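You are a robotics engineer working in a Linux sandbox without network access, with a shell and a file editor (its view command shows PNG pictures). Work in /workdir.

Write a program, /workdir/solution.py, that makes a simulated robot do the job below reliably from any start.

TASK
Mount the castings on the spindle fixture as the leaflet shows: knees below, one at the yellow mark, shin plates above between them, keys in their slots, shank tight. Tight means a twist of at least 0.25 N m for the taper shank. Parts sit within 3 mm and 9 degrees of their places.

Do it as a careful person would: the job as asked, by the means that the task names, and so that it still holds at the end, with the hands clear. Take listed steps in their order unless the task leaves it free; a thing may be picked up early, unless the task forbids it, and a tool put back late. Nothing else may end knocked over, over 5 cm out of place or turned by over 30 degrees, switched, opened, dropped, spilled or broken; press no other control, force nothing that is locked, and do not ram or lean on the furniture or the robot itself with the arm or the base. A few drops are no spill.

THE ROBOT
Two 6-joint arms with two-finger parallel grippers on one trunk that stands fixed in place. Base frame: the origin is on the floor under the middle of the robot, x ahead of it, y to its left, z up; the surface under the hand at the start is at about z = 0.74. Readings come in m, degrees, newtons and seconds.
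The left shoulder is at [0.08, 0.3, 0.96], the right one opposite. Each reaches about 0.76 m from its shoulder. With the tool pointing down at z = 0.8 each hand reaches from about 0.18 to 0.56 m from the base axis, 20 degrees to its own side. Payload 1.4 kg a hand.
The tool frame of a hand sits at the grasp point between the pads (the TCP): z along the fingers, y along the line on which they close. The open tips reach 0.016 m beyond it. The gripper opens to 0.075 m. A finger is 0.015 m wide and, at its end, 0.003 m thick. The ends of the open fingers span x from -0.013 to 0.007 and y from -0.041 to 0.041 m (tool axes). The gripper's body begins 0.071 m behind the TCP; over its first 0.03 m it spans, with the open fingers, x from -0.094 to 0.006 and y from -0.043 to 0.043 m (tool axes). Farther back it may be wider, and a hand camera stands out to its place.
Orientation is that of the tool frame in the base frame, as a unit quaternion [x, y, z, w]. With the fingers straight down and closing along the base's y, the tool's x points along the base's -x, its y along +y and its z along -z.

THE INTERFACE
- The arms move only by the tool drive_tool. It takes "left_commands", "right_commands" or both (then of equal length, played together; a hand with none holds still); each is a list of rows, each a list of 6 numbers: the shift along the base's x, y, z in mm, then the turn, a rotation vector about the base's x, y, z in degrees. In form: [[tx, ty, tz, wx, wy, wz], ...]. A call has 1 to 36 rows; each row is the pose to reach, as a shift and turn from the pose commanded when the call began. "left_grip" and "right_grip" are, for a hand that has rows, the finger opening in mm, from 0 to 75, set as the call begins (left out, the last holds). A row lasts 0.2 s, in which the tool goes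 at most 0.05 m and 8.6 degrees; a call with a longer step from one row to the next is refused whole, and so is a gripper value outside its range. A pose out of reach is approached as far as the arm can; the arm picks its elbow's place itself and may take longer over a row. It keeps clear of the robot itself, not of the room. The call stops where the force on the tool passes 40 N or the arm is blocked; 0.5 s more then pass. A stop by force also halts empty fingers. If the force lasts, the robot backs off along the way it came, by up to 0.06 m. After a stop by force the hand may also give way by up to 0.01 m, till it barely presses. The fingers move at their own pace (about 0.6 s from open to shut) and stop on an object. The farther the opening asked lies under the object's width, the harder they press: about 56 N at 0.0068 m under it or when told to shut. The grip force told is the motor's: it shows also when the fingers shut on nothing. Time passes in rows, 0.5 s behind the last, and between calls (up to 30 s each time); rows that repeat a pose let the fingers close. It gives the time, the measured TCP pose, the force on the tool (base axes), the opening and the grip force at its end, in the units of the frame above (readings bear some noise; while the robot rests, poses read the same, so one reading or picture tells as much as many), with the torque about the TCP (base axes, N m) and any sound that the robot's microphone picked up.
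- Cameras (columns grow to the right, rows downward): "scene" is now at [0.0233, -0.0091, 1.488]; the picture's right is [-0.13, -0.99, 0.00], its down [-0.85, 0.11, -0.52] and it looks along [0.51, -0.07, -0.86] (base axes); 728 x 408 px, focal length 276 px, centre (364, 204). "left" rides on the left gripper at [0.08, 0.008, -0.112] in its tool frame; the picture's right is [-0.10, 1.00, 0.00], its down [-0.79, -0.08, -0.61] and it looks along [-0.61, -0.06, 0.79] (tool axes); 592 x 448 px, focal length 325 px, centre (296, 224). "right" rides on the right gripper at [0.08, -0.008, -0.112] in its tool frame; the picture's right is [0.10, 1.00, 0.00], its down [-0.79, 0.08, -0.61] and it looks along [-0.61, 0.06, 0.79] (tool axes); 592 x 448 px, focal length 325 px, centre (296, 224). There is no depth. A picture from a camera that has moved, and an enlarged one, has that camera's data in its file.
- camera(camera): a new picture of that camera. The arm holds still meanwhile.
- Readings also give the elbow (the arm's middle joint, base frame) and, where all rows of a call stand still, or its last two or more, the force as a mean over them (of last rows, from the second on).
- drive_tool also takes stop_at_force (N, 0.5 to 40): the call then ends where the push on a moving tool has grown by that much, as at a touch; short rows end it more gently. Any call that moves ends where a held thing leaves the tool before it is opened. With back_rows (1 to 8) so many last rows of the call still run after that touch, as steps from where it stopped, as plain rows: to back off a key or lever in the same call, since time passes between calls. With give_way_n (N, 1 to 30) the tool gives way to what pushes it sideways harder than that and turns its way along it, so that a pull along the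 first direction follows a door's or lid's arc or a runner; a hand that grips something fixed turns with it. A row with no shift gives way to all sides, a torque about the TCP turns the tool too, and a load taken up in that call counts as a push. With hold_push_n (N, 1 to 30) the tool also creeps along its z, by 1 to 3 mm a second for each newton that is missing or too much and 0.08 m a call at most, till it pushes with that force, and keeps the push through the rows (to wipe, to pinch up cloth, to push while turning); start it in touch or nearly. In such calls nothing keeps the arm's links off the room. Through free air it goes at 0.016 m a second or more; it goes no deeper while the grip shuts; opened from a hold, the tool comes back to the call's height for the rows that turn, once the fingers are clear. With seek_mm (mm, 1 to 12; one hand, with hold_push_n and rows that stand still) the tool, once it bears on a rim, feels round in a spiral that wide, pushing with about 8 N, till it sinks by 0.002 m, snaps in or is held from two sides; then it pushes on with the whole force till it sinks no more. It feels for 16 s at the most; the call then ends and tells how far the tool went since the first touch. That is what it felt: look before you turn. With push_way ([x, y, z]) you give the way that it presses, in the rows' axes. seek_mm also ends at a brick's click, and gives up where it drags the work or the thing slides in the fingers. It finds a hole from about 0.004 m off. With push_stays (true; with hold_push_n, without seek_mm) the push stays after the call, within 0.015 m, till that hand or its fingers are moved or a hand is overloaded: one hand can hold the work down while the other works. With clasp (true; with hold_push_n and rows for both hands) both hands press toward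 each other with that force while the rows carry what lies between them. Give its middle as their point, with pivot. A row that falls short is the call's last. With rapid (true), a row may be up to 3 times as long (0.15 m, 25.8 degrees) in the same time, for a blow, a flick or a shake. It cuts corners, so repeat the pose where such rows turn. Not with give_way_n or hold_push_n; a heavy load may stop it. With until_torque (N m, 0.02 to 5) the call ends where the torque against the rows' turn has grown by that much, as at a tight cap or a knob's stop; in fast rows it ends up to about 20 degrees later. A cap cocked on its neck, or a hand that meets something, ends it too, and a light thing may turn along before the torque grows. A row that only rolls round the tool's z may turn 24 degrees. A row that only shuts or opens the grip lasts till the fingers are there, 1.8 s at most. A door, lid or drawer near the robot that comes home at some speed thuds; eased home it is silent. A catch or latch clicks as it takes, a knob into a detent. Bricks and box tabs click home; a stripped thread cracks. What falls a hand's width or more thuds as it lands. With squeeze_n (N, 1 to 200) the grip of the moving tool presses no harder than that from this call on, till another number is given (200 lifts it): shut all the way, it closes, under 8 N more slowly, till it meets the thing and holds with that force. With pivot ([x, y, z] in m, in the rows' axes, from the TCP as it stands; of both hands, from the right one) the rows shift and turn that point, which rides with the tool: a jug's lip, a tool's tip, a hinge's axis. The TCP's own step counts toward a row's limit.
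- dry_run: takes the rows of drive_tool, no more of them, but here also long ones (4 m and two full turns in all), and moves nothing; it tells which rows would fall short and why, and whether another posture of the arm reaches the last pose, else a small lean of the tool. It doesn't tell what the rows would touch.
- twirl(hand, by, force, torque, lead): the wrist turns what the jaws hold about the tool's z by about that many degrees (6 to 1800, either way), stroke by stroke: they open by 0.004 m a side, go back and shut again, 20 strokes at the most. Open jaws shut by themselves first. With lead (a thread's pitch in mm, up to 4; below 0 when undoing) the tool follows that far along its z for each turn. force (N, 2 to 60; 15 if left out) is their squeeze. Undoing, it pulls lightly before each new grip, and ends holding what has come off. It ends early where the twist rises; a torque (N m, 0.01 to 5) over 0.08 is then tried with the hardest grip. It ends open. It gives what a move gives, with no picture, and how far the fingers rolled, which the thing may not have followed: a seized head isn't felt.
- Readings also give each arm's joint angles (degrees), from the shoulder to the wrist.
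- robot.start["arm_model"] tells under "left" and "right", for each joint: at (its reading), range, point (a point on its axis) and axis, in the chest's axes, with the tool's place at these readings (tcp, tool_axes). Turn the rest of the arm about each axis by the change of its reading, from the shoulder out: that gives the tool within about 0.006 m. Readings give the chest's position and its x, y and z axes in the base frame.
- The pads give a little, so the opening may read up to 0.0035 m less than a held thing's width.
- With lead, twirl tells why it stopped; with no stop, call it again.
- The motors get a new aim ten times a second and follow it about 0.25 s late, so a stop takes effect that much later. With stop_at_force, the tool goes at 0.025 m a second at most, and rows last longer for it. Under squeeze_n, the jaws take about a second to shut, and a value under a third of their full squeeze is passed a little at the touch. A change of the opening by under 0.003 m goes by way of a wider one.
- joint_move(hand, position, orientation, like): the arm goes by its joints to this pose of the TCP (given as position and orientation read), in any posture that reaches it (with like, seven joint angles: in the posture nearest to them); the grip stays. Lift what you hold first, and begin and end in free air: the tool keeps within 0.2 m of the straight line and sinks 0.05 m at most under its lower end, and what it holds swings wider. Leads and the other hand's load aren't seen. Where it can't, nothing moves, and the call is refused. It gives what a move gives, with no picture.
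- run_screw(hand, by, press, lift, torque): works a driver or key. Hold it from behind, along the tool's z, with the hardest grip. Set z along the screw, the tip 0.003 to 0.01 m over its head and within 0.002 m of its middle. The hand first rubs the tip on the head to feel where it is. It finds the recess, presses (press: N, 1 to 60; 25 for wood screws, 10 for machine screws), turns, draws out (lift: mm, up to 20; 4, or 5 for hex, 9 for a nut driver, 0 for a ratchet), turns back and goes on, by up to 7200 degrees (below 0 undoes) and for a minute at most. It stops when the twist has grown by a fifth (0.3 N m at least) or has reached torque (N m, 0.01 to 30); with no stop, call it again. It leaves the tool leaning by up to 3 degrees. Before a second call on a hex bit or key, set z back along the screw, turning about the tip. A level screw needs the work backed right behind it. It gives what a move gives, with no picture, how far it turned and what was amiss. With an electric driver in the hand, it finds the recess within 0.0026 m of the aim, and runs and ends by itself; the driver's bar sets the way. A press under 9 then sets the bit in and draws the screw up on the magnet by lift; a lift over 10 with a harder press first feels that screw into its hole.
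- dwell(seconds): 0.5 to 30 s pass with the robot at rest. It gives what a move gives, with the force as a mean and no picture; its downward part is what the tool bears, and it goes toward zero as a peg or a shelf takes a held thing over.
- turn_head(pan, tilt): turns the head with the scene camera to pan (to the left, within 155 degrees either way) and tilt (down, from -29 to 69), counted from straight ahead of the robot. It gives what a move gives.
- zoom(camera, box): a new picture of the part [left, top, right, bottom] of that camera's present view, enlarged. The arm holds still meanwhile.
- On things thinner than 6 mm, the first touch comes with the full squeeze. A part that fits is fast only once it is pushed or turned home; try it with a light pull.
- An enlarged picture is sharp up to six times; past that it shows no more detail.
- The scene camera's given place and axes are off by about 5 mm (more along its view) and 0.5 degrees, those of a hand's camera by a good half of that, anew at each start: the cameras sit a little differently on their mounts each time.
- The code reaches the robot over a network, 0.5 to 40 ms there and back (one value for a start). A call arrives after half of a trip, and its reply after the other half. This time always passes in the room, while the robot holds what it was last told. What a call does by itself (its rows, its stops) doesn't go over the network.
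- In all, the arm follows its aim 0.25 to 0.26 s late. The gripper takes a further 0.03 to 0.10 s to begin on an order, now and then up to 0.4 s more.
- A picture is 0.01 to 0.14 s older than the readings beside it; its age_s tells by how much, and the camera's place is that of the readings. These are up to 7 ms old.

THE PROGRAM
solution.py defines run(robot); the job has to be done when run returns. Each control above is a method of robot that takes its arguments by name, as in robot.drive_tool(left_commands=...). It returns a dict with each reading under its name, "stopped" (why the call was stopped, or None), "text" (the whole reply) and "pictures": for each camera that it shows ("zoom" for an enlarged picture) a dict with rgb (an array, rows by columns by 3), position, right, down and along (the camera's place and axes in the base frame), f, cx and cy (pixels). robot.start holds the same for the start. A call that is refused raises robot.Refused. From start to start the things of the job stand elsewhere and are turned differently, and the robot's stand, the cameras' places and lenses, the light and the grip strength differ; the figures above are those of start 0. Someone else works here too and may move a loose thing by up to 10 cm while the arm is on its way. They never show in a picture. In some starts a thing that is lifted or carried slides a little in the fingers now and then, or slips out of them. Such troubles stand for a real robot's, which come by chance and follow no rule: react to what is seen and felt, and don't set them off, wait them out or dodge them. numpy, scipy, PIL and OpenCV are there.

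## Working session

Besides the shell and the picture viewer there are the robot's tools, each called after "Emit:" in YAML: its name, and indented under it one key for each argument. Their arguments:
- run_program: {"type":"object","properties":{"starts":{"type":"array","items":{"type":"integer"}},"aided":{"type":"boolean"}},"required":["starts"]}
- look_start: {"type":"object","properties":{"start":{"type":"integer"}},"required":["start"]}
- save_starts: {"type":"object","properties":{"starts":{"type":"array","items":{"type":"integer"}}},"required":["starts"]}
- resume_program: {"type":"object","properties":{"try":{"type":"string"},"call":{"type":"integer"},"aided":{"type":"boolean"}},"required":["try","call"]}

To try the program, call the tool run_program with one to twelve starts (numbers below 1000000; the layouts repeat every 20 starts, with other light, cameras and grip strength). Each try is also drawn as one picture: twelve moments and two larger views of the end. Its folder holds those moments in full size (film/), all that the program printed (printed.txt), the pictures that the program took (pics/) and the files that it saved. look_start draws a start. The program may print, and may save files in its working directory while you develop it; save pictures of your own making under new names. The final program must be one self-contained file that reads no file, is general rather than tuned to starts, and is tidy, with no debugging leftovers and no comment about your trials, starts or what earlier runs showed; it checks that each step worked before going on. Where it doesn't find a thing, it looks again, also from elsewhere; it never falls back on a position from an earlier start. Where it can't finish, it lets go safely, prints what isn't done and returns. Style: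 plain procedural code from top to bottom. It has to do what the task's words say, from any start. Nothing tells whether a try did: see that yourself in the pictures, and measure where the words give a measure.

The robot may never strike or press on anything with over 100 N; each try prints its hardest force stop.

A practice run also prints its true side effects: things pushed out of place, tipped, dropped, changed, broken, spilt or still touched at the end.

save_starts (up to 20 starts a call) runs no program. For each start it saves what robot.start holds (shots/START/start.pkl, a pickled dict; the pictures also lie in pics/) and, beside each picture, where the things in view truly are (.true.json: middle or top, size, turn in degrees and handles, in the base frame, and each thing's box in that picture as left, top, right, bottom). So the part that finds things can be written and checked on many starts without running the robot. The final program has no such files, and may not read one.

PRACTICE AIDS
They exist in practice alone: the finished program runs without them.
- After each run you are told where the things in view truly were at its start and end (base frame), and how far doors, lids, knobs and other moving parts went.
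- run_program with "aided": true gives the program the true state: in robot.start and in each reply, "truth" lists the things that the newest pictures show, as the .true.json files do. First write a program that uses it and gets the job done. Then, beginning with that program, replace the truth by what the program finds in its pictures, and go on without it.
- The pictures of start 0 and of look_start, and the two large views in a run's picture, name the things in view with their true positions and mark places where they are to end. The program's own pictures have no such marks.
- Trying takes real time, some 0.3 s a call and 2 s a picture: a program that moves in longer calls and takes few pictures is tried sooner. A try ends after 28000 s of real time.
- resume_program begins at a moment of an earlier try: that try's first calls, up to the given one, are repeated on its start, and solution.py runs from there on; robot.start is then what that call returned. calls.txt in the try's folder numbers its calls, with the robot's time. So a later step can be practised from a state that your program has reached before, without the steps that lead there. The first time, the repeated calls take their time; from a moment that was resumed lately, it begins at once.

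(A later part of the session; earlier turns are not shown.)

```bash
cd /workdir && cat src/60_plan.py src/65_arm.py
```

```text
# ---------------------------------------------------------------- choosing grasps, and stops on the way to change them

# Ways to hold a part: directions in which the tool may lean, a point of the part, its x and z on the pads,
# the part's width there, the height that the fingers stay above, and a cost.
STEM_HOLD = (range(0, 360, 45), (0, 0, 8), (0, 9), 10, None, 1)
HOLDS = dict(
    deck=[((0, 180), (33, 0, 6), (0, 11), 17.8, 1.5, 0), ((0, 180), (67, 0, 7), (0, 10), 33, 1.5, 1.5)],
    bush=[((0,), (0, 0, 26), (-1, 7), 24, 17.5, 0), ((90,), (0, 0, 26), (-1, 7), 19, 17.5, 0),
          ((0,), (0, 0, 30), (0, 12), 24, 24, 4), ((90,), (0, 0, 30), (0, 12), 19, 24, 4),
          ((0,), (0, 0, 25), (0, 17), 24, None, 3), ((90,), (0, 0, 25), (0, 17), 19, None, 3),
          ((0,), (0, 0, 8), (0, 11), 24, None, 2), ((90,), (0, 0, 8), (0, 11), 19, None, 2)],
    knee=[((0, 180), (0, 0, 44), (-3, 13), 50.6, None, 0), ((0, 180), (0, 0, 42), (-3, 21), 50.6, None, 3),
          ((90, 270), (0, 0, 42), (-8, -10), 48, None, 1), STEM_HOLD],
    shin=[((0, 180), (1.5, 0, 42), (-3, 4), 59, None, 0), ((90, 270), (-1, 0, 42), (-9, -12), 36.8, None, 0), STEM_HOLD],
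    spacer=[((0,), (0, 0, 50), (-2, 4), 28, None, 0), ((0,), (0, 0, 45), (0, 9), 28, None, 1)],
    collar=[((0,), (0, 0, 11), (0, 9), 42, 4, 0)],
    flange=[((0,), (0, 0, 4), (3, 13), 54, 1.5, 0)],
    shank=[((0,), (0, 0, 10), (1, 10), 41.4, 5, 0)])
STOP_COST, HANDOVER_COST = 3.0, 7.0


@functools.cache
def grasps(kind):
    """Tool poses in the part's axes, with the width and the cost of each."""
    tree, found = cKDTree(SHAPES[kind]["skin"]), []
    for ways, point, (x, z), width, floor, cost in HOLDS[kind]:
        for way, lean in itertools.product(ways, [*range(-170, -20, 10), *range(-20, 60, 5), 57.5, *range(60, 181, 10)]):
            G = turn(Z, way, point) @ turn(Y, 180 - lean) @ pose((-x, 0, -z))
            if floor is not None and abs(lean) < 70:
                G = shifted(G, Z * max(floor - apply(G, FINGER_POINTS)[:, 2].min(), 0))
            if tree.query(apply(G, np.r_[finger_points(width + 7), finger_points(width + 16), BODY_POINTS]))[0].min() > 2.5:
                found.append((G, width, cost))
    return tuple(map(np.array, zip(*found)))


def opening_for(width, twist=0):
    return np.minimum(width + 16 + 0.7 * abs(twist), 75)


def shortfall(value, scant, ample):
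    """A cost that is 0 for an ample value and 1 for a scant one, and soon grows without bound below that."""
    lack = np.maximum((ample - value) / (ample - scant), 0)
    return np.where(lack > 1.2, np.inf, lack ** 2 + 20 * np.maximum(lack - 1, 0))


def stroke_costs(hand, tools, openings, rise, tree):
    """How awkward it is to go straight down to each of the tool poses; infinite where it can't be done."""
    heights = [pose(Z * z) for z in np.linspace(0, rise, int(rise / 40) + 2 if rise else 1)]
    q, room = inverse(hand, tools)
    room = np.minimum(room, inverse(hand, heights[-1] @ tools)[1])
    costs = 4 * shortfall(room, 0, 12) + 0.3 * (q[:, 4] - np.pi / 2) ** 2 + 0.1 * q[:, 5] ** 2
    tight = np.where(placed(tools, BODY_POINTS[::8])[..., 2].min(1) < TABLE, np.inf, 0)
    for up in heights:
        k = np.flatnonzero(np.isfinite(costs + tight))
        fingers, body = clearances(hand, up @ tools[k], finger_points(openings[k]), tree)
        tight[k] = np.maximum(tight[k], 2 * shortfall(fingers, 2.5, 7) + 4 * shortfall(body, 6, 20))
    return costs + tight


def access(kind, site, tree, twists=(0,)):
    """For each hand and grasp at a site: the least cost, the pose of the part to grasp it as, and the opening.

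    A part that stands free may be grasped askew by one of the twists: the closing fingers turn it."""
    G, widths, _ = grasps(kind)
    centre = apply(site["T"], SHAPES[kind]["middle"])
    poses = np.concatenate([about(centre, np.r_[0, 0, 0, 0, 0, a * RAD]) @ site["T"] @ symmetries(kind) for a in twists])
    askew = np.repeat(twists, len(poses) // len(twists))[:, None]
    tools, openings = (poses[:, None] @ G).reshape(-1, 4, 4), opening_for(widths, askew)
    costs = np.array([stroke_costs(hand, tools, openings.ravel(), site["rise"], tree).reshape(len(poses), -1) for hand in HANDS])
    costs = costs + abs(askew) / 4
    best = costs.argmin(1)
    return costs.min(1), poses[best], openings[best, np.arange(len(G))]


def site_on(support, offset, rims, rise):
    """A place for a part on or in another. It comes down from the height rise, and may catch at the heights of the rims."""
    return dict(T=support["T"] @ offset, support=support, rims=rims, rise=rise)


def free_places(part, tree):
    """Places on the table with room for the part, the handiest first."""
    need, ahead = SHAPES[part["kind"]]["radius"] + 15, PARTS[0]["T"][0, 3]
    points = grid(300, 20) + (ahead - 120, 0, TABLE)
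    points = points[(points[:, 0] > ahead - 160) & (points[:, 0] < ahead + 40)]
    room = np.minimum(tree.query(points + 8 * Z)[0], need + 40)
    merit, places = np.where(room > need, 3 * room - abs(points[:, 1]) - points[:, 0], -np.inf), []
    while len(places) < 3 and np.isfinite(merit.max()):
        places.append(points[merit.argmax()])
        merit[norm(points - places[-1]) < 70] = -np.inf
    return places


def on_table(T):
    return dict(T=T, support=None, rims=[0], rise=45)


def stops(part, tree):
    """Sites where the part can be left upright in order to grasp it anew."""
    if part["kind"] not in CASTINGS:
        return [on_table(turn(Z, a, place)) for place in free_places(part, tree) for a in (0, 45, 90, 135)]
    others = apart_from(part)
    holes = [(other, cup, 15) for other in others if other["kind"] == "tray" for cup in CUPS]
    holes += [(other, (0, 0, 17.3), 16.7) for other in STACK if other["kind"] == "bush"]
    taken = [middle(other) for other in others if other["kind"] in CASTINGS]
    free = [hole for hole in holes if all(norm(point - apply(hole[0]["T"], hole[1]) - 25 * Z) > 58 for point in taken)]
    return [site_on(support, turn(Z, a, point), [depth], 45) for support, point, depth in free
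            for a in range(0, 360, 30) if a % 180 or support["kind"] == "tray"]


def handovers(kind, held):
    """The costs of each hand's grasps if the part comes from the other hand, with that hand's grasp and the part's pose."""
    G, widths, _ = grasps(kind)
    poses = [pose((350, 0, 1040), R) for R in Rotation.random(150, 0).as_matrix()]
    reach = np.array([[4 * shortfall(inverse(hand, T @ G)[1], 5, 20) for T in poses] for hand in HANDS])
    takers = placed(G, np.concatenate([finger_points(opening_for(widths)), np.tile(BODY_POINTS, (len(G), 1, 1))], 1))
    costs, ways = np.full(held.shape, np.inf), {}
    for giver, g in zip(*np.nonzero(held < held.min() + 3)):
        apart = np.full(len(G), np.inf)
        k = np.flatnonzero(G[:, :3, 2] @ G[g, :3, 2] < -0.15)
        giving = cKDTree(apply(G[g], np.r_[finger_points(opening_for(widths[g])), BODY_POINTS]))
        apart[k] = 3 * shortfall(giving.query(takers[k], distance_upper_bound=20)[0].min(1), 5, 20)
        total = held[giver, g] + reach[giver, :, g, None] + reach[1 - giver] + apart
        for j in np.flatnonzero(total.min(0) < costs[1 - giver]):
            costs[1 - giver, j], ways[1 - giver, j] = total[:, j].min(), (g, poses[total[:, j].argmin()])
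    return costs + HANDOVER_COST, ways


def next_move(part, goal, direct):
    """The first move of the cheapest way to bring the part to the goal, or None."""
    kind, tree = part["kind"], obstacles(apart_from(part))
    G, widths, grasp_costs = grasps(kind)
    grasp_costs = np.tile(grasp_costs.astype(float), (2, 1))
    for hand, failed in SHUNNED:
        grasp_costs[HANDS.index(hand)] += 2 * (norm(rotvec(G @ inv(failed))) < 22 * RAD)
    twists = (0, -12, 12, -24, 24, -34, 34)[:1 if kind not in ("bush", "knee") else 5 if direct else 7]
    held, starts, openings = access(kind, on_table(part["T"]), tree, twists)
    if not np.isfinite(held).any():
        return None
    options, holds = [(*access(kind, goal, tree)[:2], goal)], [(held + grasp_costs, None)]
    if not direct:
        between = [(*access(kind, site, tree)[:2], site) for site in stops(part, tree)]
        for _ in range(3):
            onward = np.min([costs for costs, _, _ in options], 0) + grasp_costs
            options[1:] = [(costs + STOP_COST + (costs + onward).min(), poses, site) for costs, poses, site in between]
    onward = np.array([costs for costs, _, _ in options])
    while not direct and len(holds) < 3 and holds[-1][0].min() + HANDOVER_COST + 3 < min((costs + onward).min() for costs, _ in holds):
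        costs, ways = handovers(kind, holds[-1][0])
        holds.append((costs + grasp_costs, ways))
    total = np.array([costs + onward for costs, _ in holds])
    if not np.isfinite(total).any():
        return None
    count, k, h, g = np.unravel_index(total.argmin(), total.shape)
    move = dict(cost=total.min(), part=part, site=options[k][2], end=options[k][1][h, g], placer=HANDS[h], grips=[])
    for _, ways in holds[count::-1]:
        before, T = ways[h, g] if ways else (None, starts[h, g])
        move["grips"].insert(0, dict(hand=HANDS[h], G=G[g], T=T, width=widths[g], opening=opening_for(widths[g]) if ways else openings[h, g]))
        h, g = 1 - h, before
    return move


def on_spindle(part):
    return norm(apply(inv(PARTS[0]["T"]), middle(part))[:2]) < 9


def best_move(kind, goal):
    """The cheapest next move of a loose part towards the goal. Parts that the growing stack would shut in go first."""
    loose = [part for part in PARTS if part["kind"] == kind and not part.get("mounted")]
    loose = list(filter(on_spindle, loose)) or loose
    close = [norm(part["T"][:2, 3] - PARTS[0]["T"][:2, 3]) < 110 + SHAPES[kind]["radius"] for part in loose]
    moves = []
    for urgent, direct in itertools.product((True, False), repeat=2):
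        moves += filter(None, [next_move(part, goal, direct or on_spindle(part)) for part, is_close in zip(loose, close) if is_close == urgent])
        if any(move["cost"] < (STOP_COST + 2 if direct else 12) for move in moves):
            break
    return min(moves, key=lambda move: move["cost"], default=None)


# ---------------------------------------------------------------- where the hands truly are

# The unknown errors of an arm: offset, sag under gravity and backlash of each joint, the pose of its base,
# the place of its tool, and a small rest that changes from pose to pose.
OFFSET, SAG, BACKLASH, BASE, TIP, REST = slice(0, 6), slice(6, 12), slice(12, 18), slice(18, 24), slice(24, 27), slice(27, 33)
ERROR_SPREAD = np.r_[np.array([0.8, 0.6, 1, 2, 2, 2.5, 0, 0.15, 0.5, 0.5, 0.8, 0.4, 0.15, 0.04, 0.03, 0.04, 0.1, 0.1]) * RAD,
                     8, 8, 2, 0.2 * RAD, 0.2 * RAD, 0, 2, 2, 2, np.diag(spread(0.7, 0.7, 0.2, 0.2))]


def joint_terms(hand, q):
    """How each joint moves the tool, and the torque of the arm's weight on it."""
    frames, s = links(hand, q), SIDE[hand]
    axes = np.array([T[:3, :3] @ axis for T, axis in zip(frames, (Z * s, Y, Y, Y, X * s, Z * s))])
    p = np.array([T[:3, 3] for T in frames])
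    centres = np.array([p[0], (p[1] + p[2]) / 2, (p[2] + p[3]) / 2, apply(frames[3], (0, 0, 55)), p[4], apply(frames[5], (5, 0, 75))])
    weights = np.array([0, 1.4, 1.0, 0.47, 0.4, 0.7]) * 9.81e-3
    torque = [-weights[j:] @ (centres[j:] - p[j]) @ np.cross(Z, axes[j]) for j in range(6)]
    return np.c_[np.cross(axes, p[6] - p[:6]), axes].T, np.array(torque)


def true_pose(hand, T):
    """Where the tool is when it reads T."""
    arm, q = ARMS[hand], inverse(hand, T)[0]
    e = arm["error"]
    q = q + e[OFFSET] + e[SAG] * joint_terms(hand, q)[1] + e[BACKLASH] * arm["play"]
    T = about(ROOT[hand], e[BASE]) @ forward(hand, q) @ pose(e[TIP])
    return about(T[:3, 3], e[REST]) @ T


def joints_for(hand, T):
    """The joint readings at which the tool truly is at T, or as near as it gets."""
    arm = ARMS[hand]
    e = arm["error"]
    q = inverse(hand, inv(about(ROOT[hand], e[BASE])) @ about(T[:3, 3], -e[REST]) @ T @ pose(-e[TIP]))[0]
    q = q - e[OFFSET] - e[SAG] * joint_terms(hand, q)[1] - e[BACKLASH] * arm["play"]
    q[2] = max(q[2], FOREARM_KINK + 8 * RAD)
    return np.clip(q, *LIMITS.T)


def tool(hand):
    return true_pose(hand, ARMS[hand]["read"])


def error_effect(hand):
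    """How each of the errors shifts and turns the tool where it is now."""
    arm, T = ARMS[hand], tool(hand)
    J, torque = joint_terms(hand, inverse(hand, T)[0])
    base = np.eye(6)
    base[:3, 3:] = np.cross(np.eye(3), T[:3, 3] - ROOT[hand]).T
    return np.c_[J, J * torque, J * arm["play"], base, np.r_[T[:3, :3], np.zeros((3, 3))], np.eye(6)]


def difference(T, start):
    """The shift and the turn that lead from the start to T."""
    return np.r_[T[:3, 3] - start[:3, 3], rotvec(T[:3, :3] @ start[:3, :3].T)]


def changed(T, change):
    return about(T[:3, 3], change) @ T


def reading(reply, hand):
    return pose(np.array(reply[hand + "_position"]) * 1000, Rotation.from_quat(reply[hand + "_orientation"]).as_matrix())


def take_readings(reply, hand, path):
    """Notes where a hand got to along the path of commands; what it holds went with it."""
    arm, T = ARMS[hand], reading(reply, hand)
    q = inverse(hand, np.array([arm["read"], *path, T]))[0]
    q[1:-1] += q[-1] - q[-2]
    step = difference(T, arm["read"])
    for change in np.diff(q if norm(step[:3]) > 8 else q[[0, -1]], axis=0):
        arm["play"] = np.clip(arm["play"] - change / (0.3 * RAD), -1, 1)
    keep = np.ones(len(ERROR_SPREAD))
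    keep[REST] = 0.95 * np.exp(-norm(step[:3]) / 200 - norm(step[3:]) / 0.7)
    arm["error"] = arm["error"] * keep
    arm["doubt"] = arm["doubt"] * np.outer(keep, keep) + np.diag((1 - keep ** 2 + 1e-5) * ERROR_SPREAD ** 2)
    arm.update(read=T, opening=reply[hand + "_grip_width"] * 1000, stopped=reply["stopped"] or "")
    if arm["part"]:
        arm["part"]["T"] = tool(hand) @ arm["hold"]
        if arm["opening"] < 3:
            arm["part"]["lost"], arm["part"] = "dropped", None


# ---------------------------------------------------------------- moving

STIFFNESS = np.array([80, 80, 80, 10, 10, 10]) * 1000.0
FRICTION = np.array([0.22, 0.2, 0.32, 0.32, 0.32, 0.3]) * RAD


def drive(robot, hand, commands, grip=None, **options):
    """Sends a hand along commanded poses. False if it was stopped."""
    arm, path = ARMS[hand], []
    for start, T in zip([arm["command"], *commands], commands):
        step = difference(T, start)
        count = int(max(norm(step[:3]) / 48, norm(step[3:]) / (8.4 * RAD))) + 1
        path += [changed(start, step * (k + 1) / count) for k in range(count)]
    if grip is not None:
        options[hand + "_grip"] = float(grip)
    for k in range(0, len(path), 36):
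        rows = [(difference(T, arm["command"]) / (1, 1, 1, RAD, RAD, RAD)).tolist() for T in path[k:k + 36]]
        reply = robot.drive_tool(**{hand + "_commands": rows}, **options)
        take_readings(reply, hand, path[k:k + 36])
        if reply["stopped"] or "out of reach" in reply["text"]:
            arm.update(command=arm["read"], aim=arm["read"], sent=inverse(hand, arm["read"])[0], lead=np.zeros(6))
            return False
        arm["command"] = path[k:k + 36][-1]
    return True


def paced(poses, pace):
    """Rows through the poses, at most so many mm apart, that start and end gently."""
    steps = np.array([difference(b, a) for a, b in zip(poses, poses[1:])])
    marks = np.r_[0, np.cumsum(np.maximum(norm(steps[:, :3]) / pace, norm(steps[:, 3:]) / (7.5 * RAD)) + 1e-6)]
    count = int(marks[-1] + 2.3)
    speeds = np.minimum(1, np.minimum(np.arange(count) + 1.5, np.arange(count, 0, -1)) / 2.5)
    at = np.interp(np.cumsum(speeds) / speeds.sum() * marks[-1], marks, np.arange(len(marks))) - 1e-9
    return [changed(poses[int(a)], steps[int(a)] * (a % 1)) for a in at]


def next_command(hand, T, press):
    """The command that brings the soft joints to the reading T: ahead of their friction, and bearing the held part.

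    With press, the part is also pushed straight down at its middle by so many newtons."""
    arm, q = ARMS[hand], inverse(hand, T)[0]
    J, torque = joint_terms(hand, q)
    q = q + arm["trim"]
    arm["lead"] = np.clip(arm["lead"] + (q - arm["sent"]) / (0.75 * FRICTION), -1, 1)
    arm.update(aim=T, sent=q)
    force, lever = -press * Z, np.zeros(3)
    if arm["part"]:
        force = force + WEIGHT[arm["part"]["kind"]] * Z
        lever = T[:3, :3] @ apply(arm["hold"], SHAPES[arm["part"]["kind"]]["middle"] * Z)
    q = q + np.r_[force, np.cross(lever, force)] @ J / STIFFNESS
    return forward(hand, q + arm["lead"] * (FRICTION + abs(torque) * (0, 0.035 * RAD, 0, 0, 0, 0)))


def glide(robot, hand, poses, pace, grip=None, press=0, **options):
    """Takes the tool straight from pose to pose, by so many mm a row."""
    aims = paced([ARMS[hand]["aim"], *(forward(hand, joints_for(hand, T)) for T in poses)], pace)
    return drive(robot, hand, [next_command(hand, T, press) for T in aims], grip, **options)


def trim(hand, T, gain):
    """Learns from a miss of the pose T how far the joints trail their commands."""
    arm = ARMS[hand]
    miss = joints_for(hand, T) - joints_for(hand, tool(hand))
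    arm["trim"] = np.clip(arm["trim"] + gain * np.clip(miss, -2 * RAD, 2 * RAD), -3 * RAD, 3 * RAD)


def settle(robot, hand, T, within, tries):
    """Corrects the tool until it is so near to T; its height counts for less."""
    for _ in range(tries):
        if norm(difference(T, tool(hand))[:3] * (1, 1, 0.6)) > within:
            trim(hand, T, 0.7)
            glide(robot, hand, [T], 4)


def other(hand):
    return HANDS[hand == "left"]


def route(hand, T, opening):
    """Joint angles on a short way to T that keeps clear of everything, and by how much it fails to."""
    arm, start = ARMS[hand], tool(hand)
    tree = obstacles(apart_from(arm["part"]), arm_points(other(hand), tool(other(hand)), ARMS[other(hand)]["opening"]))
    probes = finger_points(max(opening, arm["opening"]))
    if arm["part"]:
        probes = np.r_[probes, apply(arm["hold"], thinned(SHAPES[arm["part"]["kind"]]["skin"], 9))]
    vias = [[np.clip(inverse(hand, shifted(end, up * Z - back * unit((end[:3, 3] - ROOT[hand]) * (1, 1, 0))))[0], *LIMITS.T)
             for up, back in ((0, 0), (35, 8), (80, 20), (150, 50), (230, 110), (30, 60), (90, 130))] for end in (start, T)]
    ways = [np.array([vias[0][0], a, b, vias[1][0]]) for a, b in itertools.product(*vias)]
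    spans = [norm(np.diff(way, axis=0) * (450, 350, 300, 200, 170, 100)) for way in ways]
    best = (np.inf, None, None)
    for span, way in sorted(zip(spans, ways), key=lambda pair: pair[0].sum()):
        if span.sum() < best[0]:
            q = np.concatenate([np.linspace(a, b, int(length / 25) + 2)[1:] for a, b, length in zip(way, way[1:], span)])
            tools = np.array([forward(hand, each) for each in [way[0], *q]])
            gaps = np.array(clearances(hand, tools, probes, tree, 25))
            wanted = np.minimum(*(gaps[:, [k]] + 0.3 * norm(tools[:, :3, 3] - tools[k, :3, 3]) for k in (0, -1)))
            lack = np.maximum(1 - (gaps + 1) / np.clip(wanted, 3, 25), 0)
            cost = span.sum() + 1500 * lack.max() ** 2 + 100 * (lack ** 2).sum()
            if cost < best[0]:
                best = (cost, tools[1:], lack.max())
    return best[1:]


def travel(robot, hand, T, grip=None):
    """Takes a hand through free air to T. False if it doesn't get there, or loses what it holds."""
    arm, load = ARMS[hand], ARMS[hand]["part"]
    arm["trim"] = arm["trim"] / 2
    for _ in range(3):
        way, lack = route(hand, T, grip or 0)
        log("travel", hand, T[:3, 3], "lack", lack)
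        if glide(robot, hand, way, 24 if load else 34, grip) or arm["part"] is not load or norm(difference(T, tool(hand))[:3]) < 25:
            return arm["part"] is load
        glide(robot, hand, [shifted(tool(hand), 40 * Z - 30 * unit(tool(hand)[:3, 3] - ROOT[hand]))], 15)
    return False
```

```bash
cd /workdir && cat src/70_look.py; cat tools/b.sh tools/s.sh tools/l.sh tools/v.py tools/ed.py exp/devrun.py; ls runs | tail -20
```

```text
# ---------------------------------------------------------------- looking

def camera_pose(picture):
    axes = np.array([picture["right"], picture["down"], picture["along"]]).T
    return pose(np.array(picture["position"]) * 1000, Rotation.from_matrix(axes).as_matrix())


def view_of(picture, T, hands=()):
    return dict(rgb=picture["rgb"], f=picture["f"], centre=np.array([picture["cx"], picture["cy"]]) - 0.5, T=T, hands=list(hands), levels={})


def start_arm(robot, hand):
    """Sets up a hand's state; the fingers in its own picture tell how its camera is mounted."""
    T, picture = reading(robot.start, hand), robot.start["pictures"][hand]
    view, opening = view_of(picture, inv(T) @ camera_pose(picture)), robot.start[hand + "_grip_width"] * 1000
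    fingers, upper, fits = gripper_things(np.eye(4), opening)[:2], dict(view, rgb=view["rgb"][:330], levels={}), []
    for depth in (-10, -5, 0, 5, 10):
        D = pose(depth * view["T"][:3, 2])
        D = search(reduced(upper, 1), moved(D, fingers), 12)[0] @ D
        E, share, _ = align([upper], moved(D, fingers), spread(4, 4, 0.05, 0.05), scales=(1.2, 0.6, 0.3, 0.3))
        fits.append((share, E @ D))
    share, D = max(fits, key=lambda fit: fit[0])
    log("mount", hand, share, D[:3, 3])
    ARMS[hand] = dict(read=T, command=T, aim=T, sent=inverse(hand, T)[0], trim=np.zeros(6), lead=np.zeros(6), play=np.zeros(6),
                      opening=opening, part=None, lens=view, mount=inv(D) @ view["T"],
                      error=np.zeros(len(ERROR_SPREAD)), doubt=np.diag(ERROR_SPREAD ** 2))


def aim(view, hand):
    view.update(T=tool(hand) @ ARMS[hand]["mount"], hands=[thing for each in HANDS for thing in gripper_things(tool(each), ARMS[each]["opening"])])
    return view


def snap(robot, hand, point, size):
    """A picture from a hand's camera that spans so many mm round the point."""
    lens = aim(ARMS[hand]["lens"], hand)
    frame = np.array(lens["rgb"].shape[1::-1])
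    half = frame / 2 * np.clip(lens["f"] * size / norm(point - lens["T"][:3, 3]) / frame[1], 1 / 6, 0.999)
    centre = np.clip(project(lens, point), half, frame - half)
    return aim(view_of(robot.zoom(camera=hand, box=np.r_[centre - half, centre + half].tolist())["pictures"]["zoom"], None), hand)


def take_bearings(view, hand, landmarks, rough=False):
    """Learns the arm's errors from where the landmarks show in its camera's view (a Kalman step)."""
    arm, A = ARMS[hand], error_effect(hand)
    others = things(apart_from(*landmarks))
    points = outline(view, things(landmarks), others + view["hands"], 300)[0]
    if len(points) < 40:
        return 0.0
    centre = np.median(points, 0)
    A[:3] += np.cross(A[3:].T, centre - tool(hand)[:3, 3]).T
    S = A @ arm["doubt"] @ A.T
    reach = 3 * np.sqrt(np.trace(S[:3, :3]))
    D = search(reduced(view, level_for(view, centre, 1.3)), things(landmarks), reach, others + view["hands"])[0] if reach > 9 else np.eye(4)
    first = np.linalg.solve(np.linalg.cholesky(S), S[:, :3] @ np.linalg.solve(S[:3, :3], D[:3, 3]))
    D, share, firm = align([view], things(landmarks), np.linalg.cholesky(S), others, centre, (4, 2.6, 1.3, 1.3, 0.6, 0.3)[0 if rough else 3:], first)
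    change = np.r_[apply(D, centre) - centre, rotvec(D)]
    log("bearings", hand, share, change[:3], change[3:] / RAD, "reach", reach)
    if share > 0.33:
        arm["error"] = arm["error"] - arm["doubt"] @ A.T @ np.linalg.solve(S, change)
        if not rough:
            firm = np.linalg.solve(np.eye(6) + firm @ (S + spread(0.2, 0.2, 0.1, 0.1) ** 2), firm)
            arm["doubt"] = arm["doubt"] - arm["doubt"] @ A.T @ (firm + firm.T) / 2 @ A @ arm["doubt"]
        aim(view, hand)
        if arm["part"]:
            arm["part"]["T"] = tool(hand) @ arm["hold"]
    return share


def measure(views, part, doubt, reach=0, centre=None, guesses=(), ample=0.12):
    """Corrects a part's pose from the views; False if they don't show it there.

    Unless it fits amply well, the guesses at how it may have moved are tried too."""
    others, least, fits = things(apart_from(part)), SEEN[part["kind"]], []
    for guess in (np.eye(4), *guesses):
        shapes = moved(guess, things([part]))
        shifts = [search(reduced(view, level_for(view, middle(part), 0.8)), shapes, reach, others + view["hands"])[0] for view in views if reach]
        for D in [np.eye(4)] + [D for D in shifts if norm(D[:3, 3]) > 2]:
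            E, share, _ = align(views, moved(D, shapes), doubt, others, centre, (1.2, 0.6, 0.3, 0.3))
            fits.append((share, E @ D @ guess))
        share, D = max(fits, key=lambda fit: fit[0])
        if share > least + ample:
            break
    log("measure", part["kind"], share, apply(D, middle(part)) - middle(part), rotvec(D) / RAD, views=views, part=part, D=D)
    if share > least:
        part["T"] = D @ part["T"]
    return share > least


def looking_pose(point, way, slope, distance):
    """The tool pose in which its camera looks past the fingers at the point, in that direction and so steeply down."""
    T = turn(Z, way) @ turn(Y, 105 + slope)
    return shifted(T, point - distance * rot(Z * way * RAD) @ rot(Y * slope * RAD) @ X - apply(T, (80, 0, -112)))


def watch(robot, hand, points, others, keep_off=(), sides=(), distances=(330, 400, 470)):
    """Puts a hand where its camera sees the points past the other things, and not along the given directions."""
    centre, now = points.mean(0), tool(hand)
    tools = np.array([now] + [looking_pose(centre, *each) for each in itertools.product(range(-120, 121, 10), (20, 30, 40, 52), distances)])
    tree = obstacles(PARTS, *keep_off)
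    costs = 2 * shortfall(inverse(hand, tools)[1], 3, 15)
    k = np.flatnonzero(np.isfinite(costs))
    costs[k] += 3 * shortfall(np.minimum(*clearances(hand, tools[k], finger_points(75), tree, 70)), 30, 70)
    for k in np.flatnonzero(np.isfinite(costs)):
        lens = dict(ARMS[hand]["lens"], T=tools[k] @ ARMS[hand]["mount"])
        ray = centre - lens["T"][:3, 3]
        lost = hidden(lens["T"][:3, 3], points - 14 * unit(ray), others + gripper_things(tools[k], 75)) | ~inside(lens, project(lens, points), 25)
        costs[k] += 6 * lost.mean() + norm(ray) / 200 + norm(tools[k, :3, 3] - now[:3, 3]) / 1000 + 0.4 * (k > 0)
        costs[k] += max([4 * (unit(ray) @ side) ** (2 * len(sides) ** 2) for side in sides], default=0)
    log("watch", hand, costs.min(), costs[0])
    if not np.isfinite(costs).any():
        park(robot, hand)
    elif costs.argmin():
        travel(robot, hand, tools[costs.argmin()], 75)
    return np.isfinite(costs).any()


def park(robot, hand):
    """Swings a hand aside, out of the head camera's view of the table."""
    T = turn(Z, -72 * SIDE[hand], (170, -620 * SIDE[hand], 1000)) @ turn(Y, 160)
    if norm(difference(T, tool(hand))[:3]) > 40:
        travel(robot, hand, T)


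def overview(robot):
    """An enlarged view of the whole table from the head, with the hands aside."""
    for hand in HANDS:
        park(robot, hand)
    picture = robot.start["pictures"]["scene"]
    frame = np.array(picture["rgb"].shape[1::-1])
    size = frame * picture["f"] / 1200
    corners = [frame / 2 + size * (i, j) for j in (-1, 0) for i in (-1.5, -0.5, 0.5)]
    tiles = [robot.zoom(camera="scene", box=np.r_[corner, corner + size].tolist())["pictures"]["zoom"] for corner in corners]
    view = stitched([view_of(tile, camera_pose(tile)) for tile in tiles])
    return view | (PARTS[0]["head"] if PARTS else regions(reduced(view, 1)))


def find_fixture(robot):
    """Finds the fixture and its yellow mark. As it stands level on the table, it tells how the head camera truly sits."""
    for pan, tilt in ((0, 58), (0, 54), (12, 60), (-12, 60)):
        robot.turn_head(pan=pan, tilt=tilt)
        view = overview(robot)
        for fixture in find(view, "fixture", 1, []):
            seen = align([view], things([fixture]), spread(5, 8, 0.7, 1), scales=(1.3, 0.7, 0.7))[0] @ fixture["T"]
            level = turn(Z, np.arctan2(seen[1, 0], seen[0, 0]) / RAD, (*seen[:2, 3], TABLE))
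            view["T"] = level @ inv(seen) @ view["T"]
            PARTS.append(dict(kind="fixture", T=level, mounted=True, head={key: view[key] for key in ("T", "table", "foreign")}))
            CLUTTER.append(clutter(view))
            return view
    return None


def missing(kind):
    return COUNT[kind] - sum(part["kind"] == kind for part in PARTS)


def survey(robot, view=None, doubted=None):
    """Checks the loose parts from the head camera, and finds those that stand elsewhere now, except of a doubted kind."""
    view = view or overview(robot)
    PARTS[:] = [part for part in PARTS if not part.get("lost")]
    for part in [part for part in PARTS if not part.get("mounted")]:
        others = apart_from(part)
        if hidden(view["T"][:3, 3], outline(view, things([part]), (), 200)[0], things(others)).mean() < 0.5:
            if align([view], things([part]), spread(2, 0.3, 0.2, 3), things(others), scales=(1.3, 0.7, 0.7))[1] < SEEN[part["kind"]]:
                PARTS[:] = others
    for kind in COUNT:
        PARTS.extend(find(view, kind, missing(kind) * (kind != doubted), PARTS))
    log("survey", [(kind, missing(kind)) for kind in COUNT if missing(kind)], views=[view])
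    return view


def wide_view(robot, hand, spot, sides=()):
    """A hand's view of the surroundings of a spot, from another side than those given."""
    park(robot, other(hand))
    watch(robot, hand, grid(25, 25) + spot, things(PARTS), (), sides, (260, 320, 400))
    view = snap(robot, hand, spot, 450)
    take_bearings(view, hand, PARTS)
    return view


def close_views(robot, spot, size):
    """Views of a spot from three sides, by the nearer hand."""
    hand, views = HANDS[int(spot[1] < 0)], []
    for _ in range(3):
        wide_view(robot, hand, spot, [unit(spot - view["T"][:3, 3]) for view in views])
        views.append(snap(robot, hand, spot, size))
    return views


def hiding_places(robot, view, kind):
    """Where a missing part may be: at what the overview leaves unexplained, or behind the stack."""
    places = spots(view, kind, PARTS)[:8]
    yield from places[:1]
    if places:
        fits = matches([view], kind, places, PARTS, attitudes(kind, False) + attitudes(kind, True))
        yield from [middle(fit) for k, fit in enumerate(fits) if all(norm(middle(fit) - middle(better)) > 30 for better in fits[:k])][:2]
    behind = PARTS[0]["T"][:3, 3] + (70, 0, 20)
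    for hand in HANDS:
        seen = spots(wide_view(robot, hand, behind, [X]), kind, PARTS)
        yield from [spot for spot in seen if norm(spot - behind) < 150 and norm(np.concatenate(CLUTTER) - spot).min() > 25][:2]
    yield from places[1:5]


def hunt(robot, view, kind):
    """Looks closely at place after place for a missing part, standing or fallen."""
    visited = []
    for spot in hiding_places(robot, view, kind):
        if all(norm(spot - before) > 20 for before in visited):
            visited.append(spot)
            views = close_views(robot, spot, 90 + 2 * SHAPES[kind]["radius"])
            part = max((matches(views, kind, [spot], PARTS, attitudes(kind, fallen))[0] for fallen in (False, True)), key=lambda fit: fit["score"])
            log("NOTE hunt", kind, spot, part["score"], middle(part), part["T"][2, 2], views=views)
            if part["score"] > SEEN[kind] + 0.1 * (kind not in CASTINGS):
                PARTS.append(part)
                measure(views, part, spread(2, 2, 3, 3), guesses=[part["T"] @ turn(Z, 180) @ inv(part["T"])], ample=1)
                return True
    return False


def find_missing(robot, view):
    for kind in COUNT:
        while missing(kind) and kind != "tray" and hunt(robot, view, kind):
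            pass


def calibrate(robot, hand):
    """Looks at the fixture from a few sides to learn the arm's errors."""
    centre = PARTS[0]["T"][:3, 3] + 40 * Z
    bearing = np.arctan2(*(centre - ROOT[hand])[1::-1]) / RAD
    for k, (way, slope) in enumerate(((45, 50), (0, 50), (20, 35))):
        travel(robot, hand, looking_pose(centre, bearing + SIDE[hand] * way, slope, 380), 75)
        view = snap(robot, hand, centre, 400)
        if k < 2:
            take_bearings(view, hand, PARTS[:1], rough=True)
        take_bearings(view, hand, PARTS)
    park(robot, hand)


#!/bin/bash
# b.sh UNTIL MOVES [rundir call] : dev build
cd /workdir; R=None; [ -n "$3" ] && R="('/workdir/runs/$3/state$4.pkl',$4)"
echo "UNTIL,MOVES,RESUME=$1,$2,$R" > tmp/cfg.py; rm -f STOP
tools/mk.sh src/*.py tmp/cfg.py exp/devrun.py $5
#!/bin/bash
# s.sh run: only the remarkable lines
f=$(ls -d /workdir/runs/$1*|head -1)/log.txt
awk '$3=="MOVE"{printf "\n%s M%s %s %s %s %s;",$1,$4,$5,$6,$7,$8; next}
$3=="PLACED"{printf " P"; next} $3=="eased"{printf " e"; next} $3=="down"{printf "d"; next} $3=="settled"{printf " "; next}
($3=="bearings" && $5<0.36)||($3=="travel" && $NF>0.6)||($3=="measure" && $5<0.42){printf " [%s %s %s %s %s]",$1,$3,$4,$5,$NF; next}
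$3=="!!"||$3=="survey"||$3=="END"||$3=="NOTE"||!($1 ~ /^[0-9]+$/){printf " {%s}",substr($0,1,130)}' $f | grep -vE "; +d+( ed*)? P$"; echo
#!/bin/bash
# l.sh run [from] [to]: short log
f=$(ls -d /workdir/runs/$1*|head -1)/log.txt
awk -v a=${2:-0} -v b=${3:-99999} '!($1 ~ /^[0-9]+$/) || ($1>=a && $1<=b)' $f | awk '!($3=="bearings" && $5>0.42) && !($3=="travel" && $NF<0.5) && $3!="checkpoint"' | cut -d' ' -f1,3- | sed 's/\[ /[/g; s/\. /  /g; s/  */ /g' | cut -c1-200
# v.py run n[,n..] [crop] [size]: overlays (green = measured part, red = before, cyan = others)
exec(open('/workdir/tools/dev.py').read())
crop=float(sys.argv[3]) if len(sys.argv)>3 else 0; size=int(sys.argv[4]) if len(sys.argv)>4 else 400; ims=[]
if os.path.exists('tmp/a.png'): os.remove('tmp/a.png')
for n in sys.argv[2].split(','):
    o=loadv(sys.argv[1],n); p=o['part']
    for v in o['views']:
        im=v['rgb'][:,:,::-1].copy(); M=np.array([[1.,0,0],[0,1,0]])
        if crop and p:
            q=project(v,apply(p['T'],SHAPES[p['kind']]['corners'])); c=(q.min(0)+q.max(0))/2; s=size/crop/(q.max(0)-q.min(0)).max(); M=np.array([[s,0,size/2-s*c[0]],[0,s,size/2-s*c[1]]])
            im=cv2.warpAffine(im,M,(size,size),flags=cv2.INTER_CUBIC)
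        rest=things(apart_from(p)); me=moved(o['D'],things([p])) if p else []
        for th,ot,col in ((rest,me+v['hands'],(255,255,0)),(v['hands'],rest+me,(255,0,255)),(me,rest+v['hands'],(0,255,0))):
            if th and len(sys.argv)<6:
                for u,w in (project(v,outline(v,th,ot,6000)[0])@M[:,:2].T+M[:,2]).round().astype(int):
                    if 0<=w<im.shape[0] and 0<=u<im.shape[1]: im[w,u]=col
        cv2.putText(im,n,(3,14),0,0.5,(0,255,255),1); ims.append(im)
sheet(ims,4 if crop else 2)
def sub(f,a,b):
    import glob
    f=glob.glob('/workdir/src/'+f+'*')[0] if '/' not in f else f
    s=open(f).read(); assert s.count(a)==1,(f,a,s.count(a)); open(f,'w').write(s.replace(a,b))
def fn(f,name,new):
    "replace (or append) a top-level function"
    import glob,re
    f=glob.glob('/workdir/src/'+f+'*')[0]
    s=open(f).read(); m=re.search(r'^(@.*\n)?def '+name+r'\(.*?(?=\n\n\n|\n*\Z)',s,re.S|re.M) if 0 else re.search(r'^def '+name+r'\(.*?(?=\n\n\n|\n*\Z)',s,re.S|re.M)
    s=s[:m.start()]+new.strip('\n')+s[m.end():] if m else s.rstrip('\n')+'\n\n\n'+new.strip('\n')+'\n'
    open(f,'w').write(re.sub(r'\n{4,}','\n\n\n',s))
# development wrapper: logs, checkpoints, resume
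import pickle, time as _time, traceback, os
np.set_printoptions(precision=1,suppress=True,linewidth=170)
class Halt(Exception): pass
class Rec:
    def __init__(s,robot,n):
        s.r=robot; s.start=robot.start; s.Refused=robot.Refused; s.f=open('log.pkl','wb'); s.n=n; s.t=robot.start.get('time_s',0); s.put('start',{},robot.start,0); s.last=robot.start; s.truth=None
    def put(s,name,kw,out,dt):
        o=dict(out); o['pictures']={k:{a:b for a,b in v.items() if a!='rgb'} for k,v in out.get('pictures',{}).items()}
        pickle.dump((s.n,name,kw,o,dt),s.f); s.f.flush()
    def __getattr__(s,name):
        def call(**kw):
            t=_time.time(); s.n+=1; out=getattr(s.r,name)(**kw); s.put(name,kw,out,_time.time()-t); s.t=out.get('time_s',s.t)
            if 'left_position' in out: s.last=out
            if out.get('truth'): s.truth=out['truth']
            if out['stopped'] or 'out of reach' in out['text'] or 'ound' in out['text']: log('!!',name,str(out['stopped'])[:80],[l for l in out['text'].split('\n') if not l.startswith(('left','right','chest','time','head','stop'))])
            return out
        return call
_R=[None]; _LOG=open('log.txt','w'); _N=[0]
def _draw(v,th,others,crop,size=300):
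    P,W=outline(v,th,others,1500); px=project(v,P); im=np.clip(v['rgb'][:,:,::-1],0,255).astype('u1')
    if crop is not None:
        q=project(v,crop); c=(q.min(0)+q.max(0))/2; h=(q.max(0)-q.min(0)).max()/2*1.6; s=size/2/h
        im=cv2.warpAffine(im,np.array([[s,0,size/2-s*c[0]],[0,s,size/2-s*c[1]]]),(size,size),flags=cv2.INTER_CUBIC); px=(px-c)*s+size/2
    im=im.copy()
    for u,w in px.round().astype(int):
        if 0<=w<im.shape[0] and 0<=u<im.shape[1]: im[w,u]=(0,255,0)
    return im
def log(*a,views=None,part=None,D=np.eye(4)):
    tag=''
    if views:
        _N[0]+=1; tag=' #%d'%_N[0]
        pickle.dump(dict(views=[dict(v,rgb=cv2.imencode('.jpg',np.clip(v['rgb'],0,255).astype('u1'),[1,97])[1],levels={},hands=[([k for k,s in enumerate((*FINGERS,PALM,CAMERA)) if s is h[0]][0],h[1]) for h in v['hands']]) for v in views],
            parts=[dict(kind=p['kind'],T=p['T'],mounted=p.get('mounted')) for p in PARTS],part=[k for k,p in enumerate(PARTS) if p is part],D=D),open('v%d.pkl'%_N[0],'wb'))
    line=' '.join(str(round(float(x),2)) if isinstance(x,(float,np.floating)) else ' '.join(str(x).split()) for x in a)
    print(_R[0].n,'%.0f'%_R[0].t,line+tag,file=_LOG,flush=True)
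def checkpoint(robot):
    for h in HANDS: ARMS[h]['lens']['levels']={}
    pickle.dump((PARTS,CLUTTER,ARMS,STACK,robot.start),open('state%d.pkl'%robot.n,'wb')); log('checkpoint')
    _N.append(0)
    if len(STACK)>=UNTIL or len(_N)>MOVES+1 or os.path.exists('/workdir/STOP'): raise Halt
_run,_prepare=run,prepare
def prepare(robot):
    if not RESUME: return _prepare(robot)
    P,C,A,S,robot.start=pickle.load(open(RESUME[0],'rb')); PARTS[:]=P; CLUTTER[:]=C; ARMS.update(A); STACK[:]=S
    return True
def run(robot):
    _R[0]=Rec(robot,RESUME[1] if RESUME else 0); t=_time.time()
    try: _run(_R[0])
    except Halt: pass
    except Exception: log(traceback.format_exc()); print(traceback.format_exc()[-900:])
    log('END',len(STACK),'real',_time.time()-t,'cpu',_time.process_time()); print('stack',len(STACK))
015_start17
016_start17
017_start1
017_start4
017_start6
018_start4
019_start4
020_start17
020_start4
021_start24
021_start26
022_start0
022_start13
022_start15
022_start16
022_start2
022_start26
022_start7
023_start20
023_start22
```

```bash
cd /workdir && tools/s.sh 023_start20 | cut -c1-600 | head -40
```

```text
 {9 8 survey [('knee', 1)] #1} {32 62 NOTE hunt knee [562.6 293.7 773. ] 0.61 [554.7 292.9 779.9] -0.86 #2}
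32 M0 deck r stop 5.7;d e P {49 116 NOTE failed}
49 M0 deck l goal 3.96; ddddd edddddd ed e P {89 190 survey [] #10}
130 M3 bush l goal 0.26; ddd P {161 295 survey [] #23}
161 M4 knee l stop 5.15; {166 318 NOTE way out [ 0. 9. 22.] 214.5 232.6} d eddd P
184 M4 knee r goal 2.03; {191 356 NOTE way out [ 0. -9. 22.] 354.37 380.82} dd P
206 M5 knee l stop 4.45; ddd P {228 418 NOTE failed}
291 M7 spacer l goal 0.0; ddd eddddd [322 bearings right 0.22 2.67] P
322 M8 deck r goal 0.9; dddddd P {357 618 survey [] #54}
357 M9 bush r goal 4.66; {359 632 !! drive_tool None []} {361 634 !! drive_tool None []} {363 637 !! drive_tool None []} {364 639 NOTE failed}
364 M9 bush l stop 5.15;d P
425 M11 bush l goal 1.29; d edd P {458 782 survey [] #70}
458 M12 shin l stop 3.34; {464 813 NOTE way out [ 9. 9. 22.] 246.02 311.33} dd P
480 M12 shin r goal 0.04; {488 844 NOTE way out [ 0. -9. 22.] 285.64 319.75} dd P
502 M13 shin r goal 0.35; [503 travel right [511.4 1.87] {504 864 !! drive_tool None []} {505 865 !! drive_tool None []} [505 travel right [511.4 1.93] {506 866 !! drive_tool None []} {507 867 !! drive_tool None []} [507 travel right [511.4 1.93] {508 868 !! drive_tool None []} {509 869 !! drive_tool None []} {509 869 NOTE failed}
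509 M13 shin l goal 0.45; {510 870 !! drive_tool None []} {511 871 !! drive_tool None []} {512 872 !! drive_tool None []} {513 873 !! drive_tool None []} {514 874 !! drive_tool None []} {515 874 !! drive_tool None []} {516 875 !! drive_tool None []} {518 878 !! drive_tool None []} {526 889 NOTE way out [ 0. 9. 22.] 242.53 289.24} [527 travel left [ 13.12] {528 898 !! drive_tool None []} [529 travel left [ 13.12] {530 903 !! drive_tool None []} [531 travel left [ 13.12] {532 908 !! drive_tool None []} {533 909 NOTE aside True 0.0} {534 910 !! drive_tool None []} {535 911 !! drive_tool None []} 
555 M13 shin l goal 2.03; {561 950 NOTE way out [ 9. 9. 22.] 252.95 353.15} ddd P
577 M14 shin l goal 0.06; {584 983 NOTE way out [-9. 0. 22.] 244.69 303.64} ddd ed P
601 M15 collar r goal 0.0; [604 measure collar 0.03 #91] {604 1013 NOTE failed} {612 1023 survey [] #92}
659 M17 shank r goal 0.0; dd P {678 1123 NOTE failed}
678 M17 shank r goal 0.0; {691 1144 !! drive_tool None []} P {693 1144 NOTE failed}
693 M17 shank l goal 0.0; {694 1146 !! drive_tool None []} P {712 1172 NOTE failed}
712 M17 shank r goal 0.0; {724 1192 !! drive_tool None []} {727 1194 !! drive_tool None []} P {729 1194 NOTE failed}
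729 M17 shank l goal 0.0; {739 1212 !! drive_tool None []} {740 1212 !! drive_tool None []} P {745 1216 NOTE failed}
745 M17 shank r goal 0.88; {755 1233 !! drive_tool None []} {756 1233 !! drive_tool None []} P {761 1237 NOTE failed}
761 M17 shank r goal 2.0; {769 1251 NOTE failed}
769 M17 shank l goal 2.0; P {785 1270 NOTE failed}
785 M17 shank r goal 2.0; P {801 1293 NOTE failed}
801 M17 shank l goal 2.0; {810 1309 !! drive_tool None []} {811 1310 !! drive_tool None []} P {816 1313 NOTE failed}
816 M17 shank r goal 2.01; {826 1333 !! drive_tool None []} {827 1334 !! drive_tool None []} {828 1335 !! drive_tool None []} {829 1336 !! drive_tool None []} P {831 1336 NOTE failed}
831 M17 shank r goal 3.11; {842 1353 !! drive_tool None []} {843 1354 !! drive_tool None []} P {848 1358 NOTE failed}
848 M17 shank r goal 4.0; {849 1361 !! drive_tool None []} {850 1362 !! drive_tool None []} P {864 1382 NOTE failed}
864 M17 shank l goal 4.0; P {881 1405 NOTE failed} {883 1417 END 17 real 2120.33 cpu 165.4}
```

```bash
cd /workdir && tools/l.sh 023_start20 640 700; echo ------; tools/l.sh 023_start20 36 62
```

```text
642 pick off [-0.1 -0.3 0 ]
643 width 51.6 54 [-0.2 0.1 0 ]
644 lifted flange [-1.9 -0.7 -0.1] [0.1 1.9 -0.9 -0.6 0.2 -0.3]
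649 measure flange 0.75 [0.6 0.8 1.4] [0.3 0.3 0.1] #97
649 off [-1 1.4 36.4 0.4 0 -0.2] [-0.1 1 -1.3 -0.4 -0.1 -0.5]
651 settled [0.2 -0.4 29.8 -0.2 0.1 0 ]
652 down 23.2 [0.4 -0.2 22.6 -0.2 0.1 0 ]
653 down 16.58 [-0.2 -0.6 14.3 -0.3 0.1 0 ]
654 down -2.5 [0.6 0.1 0.3 -0.4 -0 0.1]
659 measure flange 0.68 [0.1 -0.4 0.1] [0.3 -0 -5.5] #98
659 PLACED flange [0.1 -0.5 0.1] [0.3 -0 -5.5]
659 MOVE 17 shank r goal 0.0 41.4 [350.3 -366.8 764.5] tilt 25.0
659 watch left 3.26 3.26
661 measure shank 0.83 [0.1 -0 -0 ] [-0.2 -0.3 -2.4] #99
662 pick off [-0.5 0.5 2.1]
663 width 39.3 41.4 [-0 0.4 1.8]
664 lifted shank [-3.6 1.5 0.4] [0.3 1.1 -0.8 -0.4 -0 0.1]
668 measure shank 0.67 [-0.7 -0.2 -0.4] [-0.7 1.5 0.4] #100
668 off [-3.7 0.2 14.6 -1 1.8 -0.1] [-0.1 0.7 -1.6 -0.1 0.2 -0.1]
669 settled [-0.7 -0.8 10.1 -0.4 0.2 -0.3]
670 down 3.4 [-0.3 -1 5.5 0 0.1 -0.2]
671 down -0.51 [-0.7 -1.2 0.5 0.1 0.3 -0.2]
678 measure shank 0.72 [-0.7 -0.3 -2.5] [-0 -0.4 -2.9] #101
678 PLACED shank [-0.6 -0.3 -2.5] [-0 -0.4 -2.9]
678 NOTE failed
678 MOVE 17 shank r goal 0.0 41.4 [502.3 -87 947.3] tilt 50.0
678 watch left 3.23 3.23
680 measure shank 0.69 [1.2 0.1 0.1] [0.2 -0.1 -4 ] #102
683 pick off [-0.4 0.1 0.3]
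684 width 39.1 41.4 [0.9 -0.4 2.1]
686 measure shank 0.67 [-1.8 -0.8 -0.9] [0.4 0.6 -1.3] #103
686 off [-0.7 -0.2 -2.3 0 0.1 -8.3] [-0.4 0.8 -0.7 0.1 -0 -0.6]
691 !! drive_tool None []
693 measure shank 0.72 [-0.9 -0.2 -2.7] [0.2 -0.2 1.9] #104
693 PLACED shank [-0.8 -0.1 -2.7] [0.2 -0.2 1.9]
693 NOTE failed
693 MOVE 17 shank l goal 0.0 41.4 [502.1 -86.9 947.1] tilt 45.0
693 watch right 4.5 inf
694 !! drive_tool None []
698 measure shank 0.72 [1.5 -1.3 -0.1] [-0.3 -0.4 -2.5] #105
------
37 pick off [-1.1 -0.6 1.2]
38 width 17.6 17.8 [-0 -0.9 1.9]
39 lifted deck [-1.6 -0.8 -2.1] [-0.2 0.1 -0.1 -0.1 -0.1 -0.2]
43 measure deck 0.73 [0.7 1.6 -1.5] [-0.1 0.2 -0.1] #5
43 off [-0.4 2.8 6.9 -0.2 0.4 0.4] [-0.1 -0.5 -0.3 -0.1 -0 0.1]
44 down -1.08 [0.4 1.5 4.1 0.3 -0.1 0.1]
45 eased [-1.5 -1 1.7 -0.4 0.5 -0.2]
49 measure deck 0.76 [-3.2 -2.1 -0.5] [0.2 -0 -0.5] #6
49 PLACED deck [-3.1 -2.2 -0.4] [0.2 -0 -0.5]
49 NOTE failed
49 MOVE 0 deck l goal 3.96 33.0 [353 106.1 752 ] tilt 35.0
49 watch right 3.02 inf
52 measure deck 0.75 [0.7 -1.5 -0.8] [-0.4 0 0 ] #7
53 pick off [-0 -0.3 1.7]
54 width 32.8 33.0 [0.3 -0.5 1.9]
55 lifted deck [-2.9 0.9 -0.6] [-0 -0.1 -0.1 0.1 -0.1 -0.1]
60 measure deck 0.67 [-1.5 0.1 -1.1] [0.1 0 0.2] #8
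60 off [-0 -1.7 170.2 0.3 -0.1 0.1] [0 -0.6 0.2 -0.9 0.3 0.1]
61 settled [0.4 -0.3 169.4 -0.2 -0.3 0 ]
62 down 161.38 [0.5 0 162.9 -0.2 -0.2 0 ]
```

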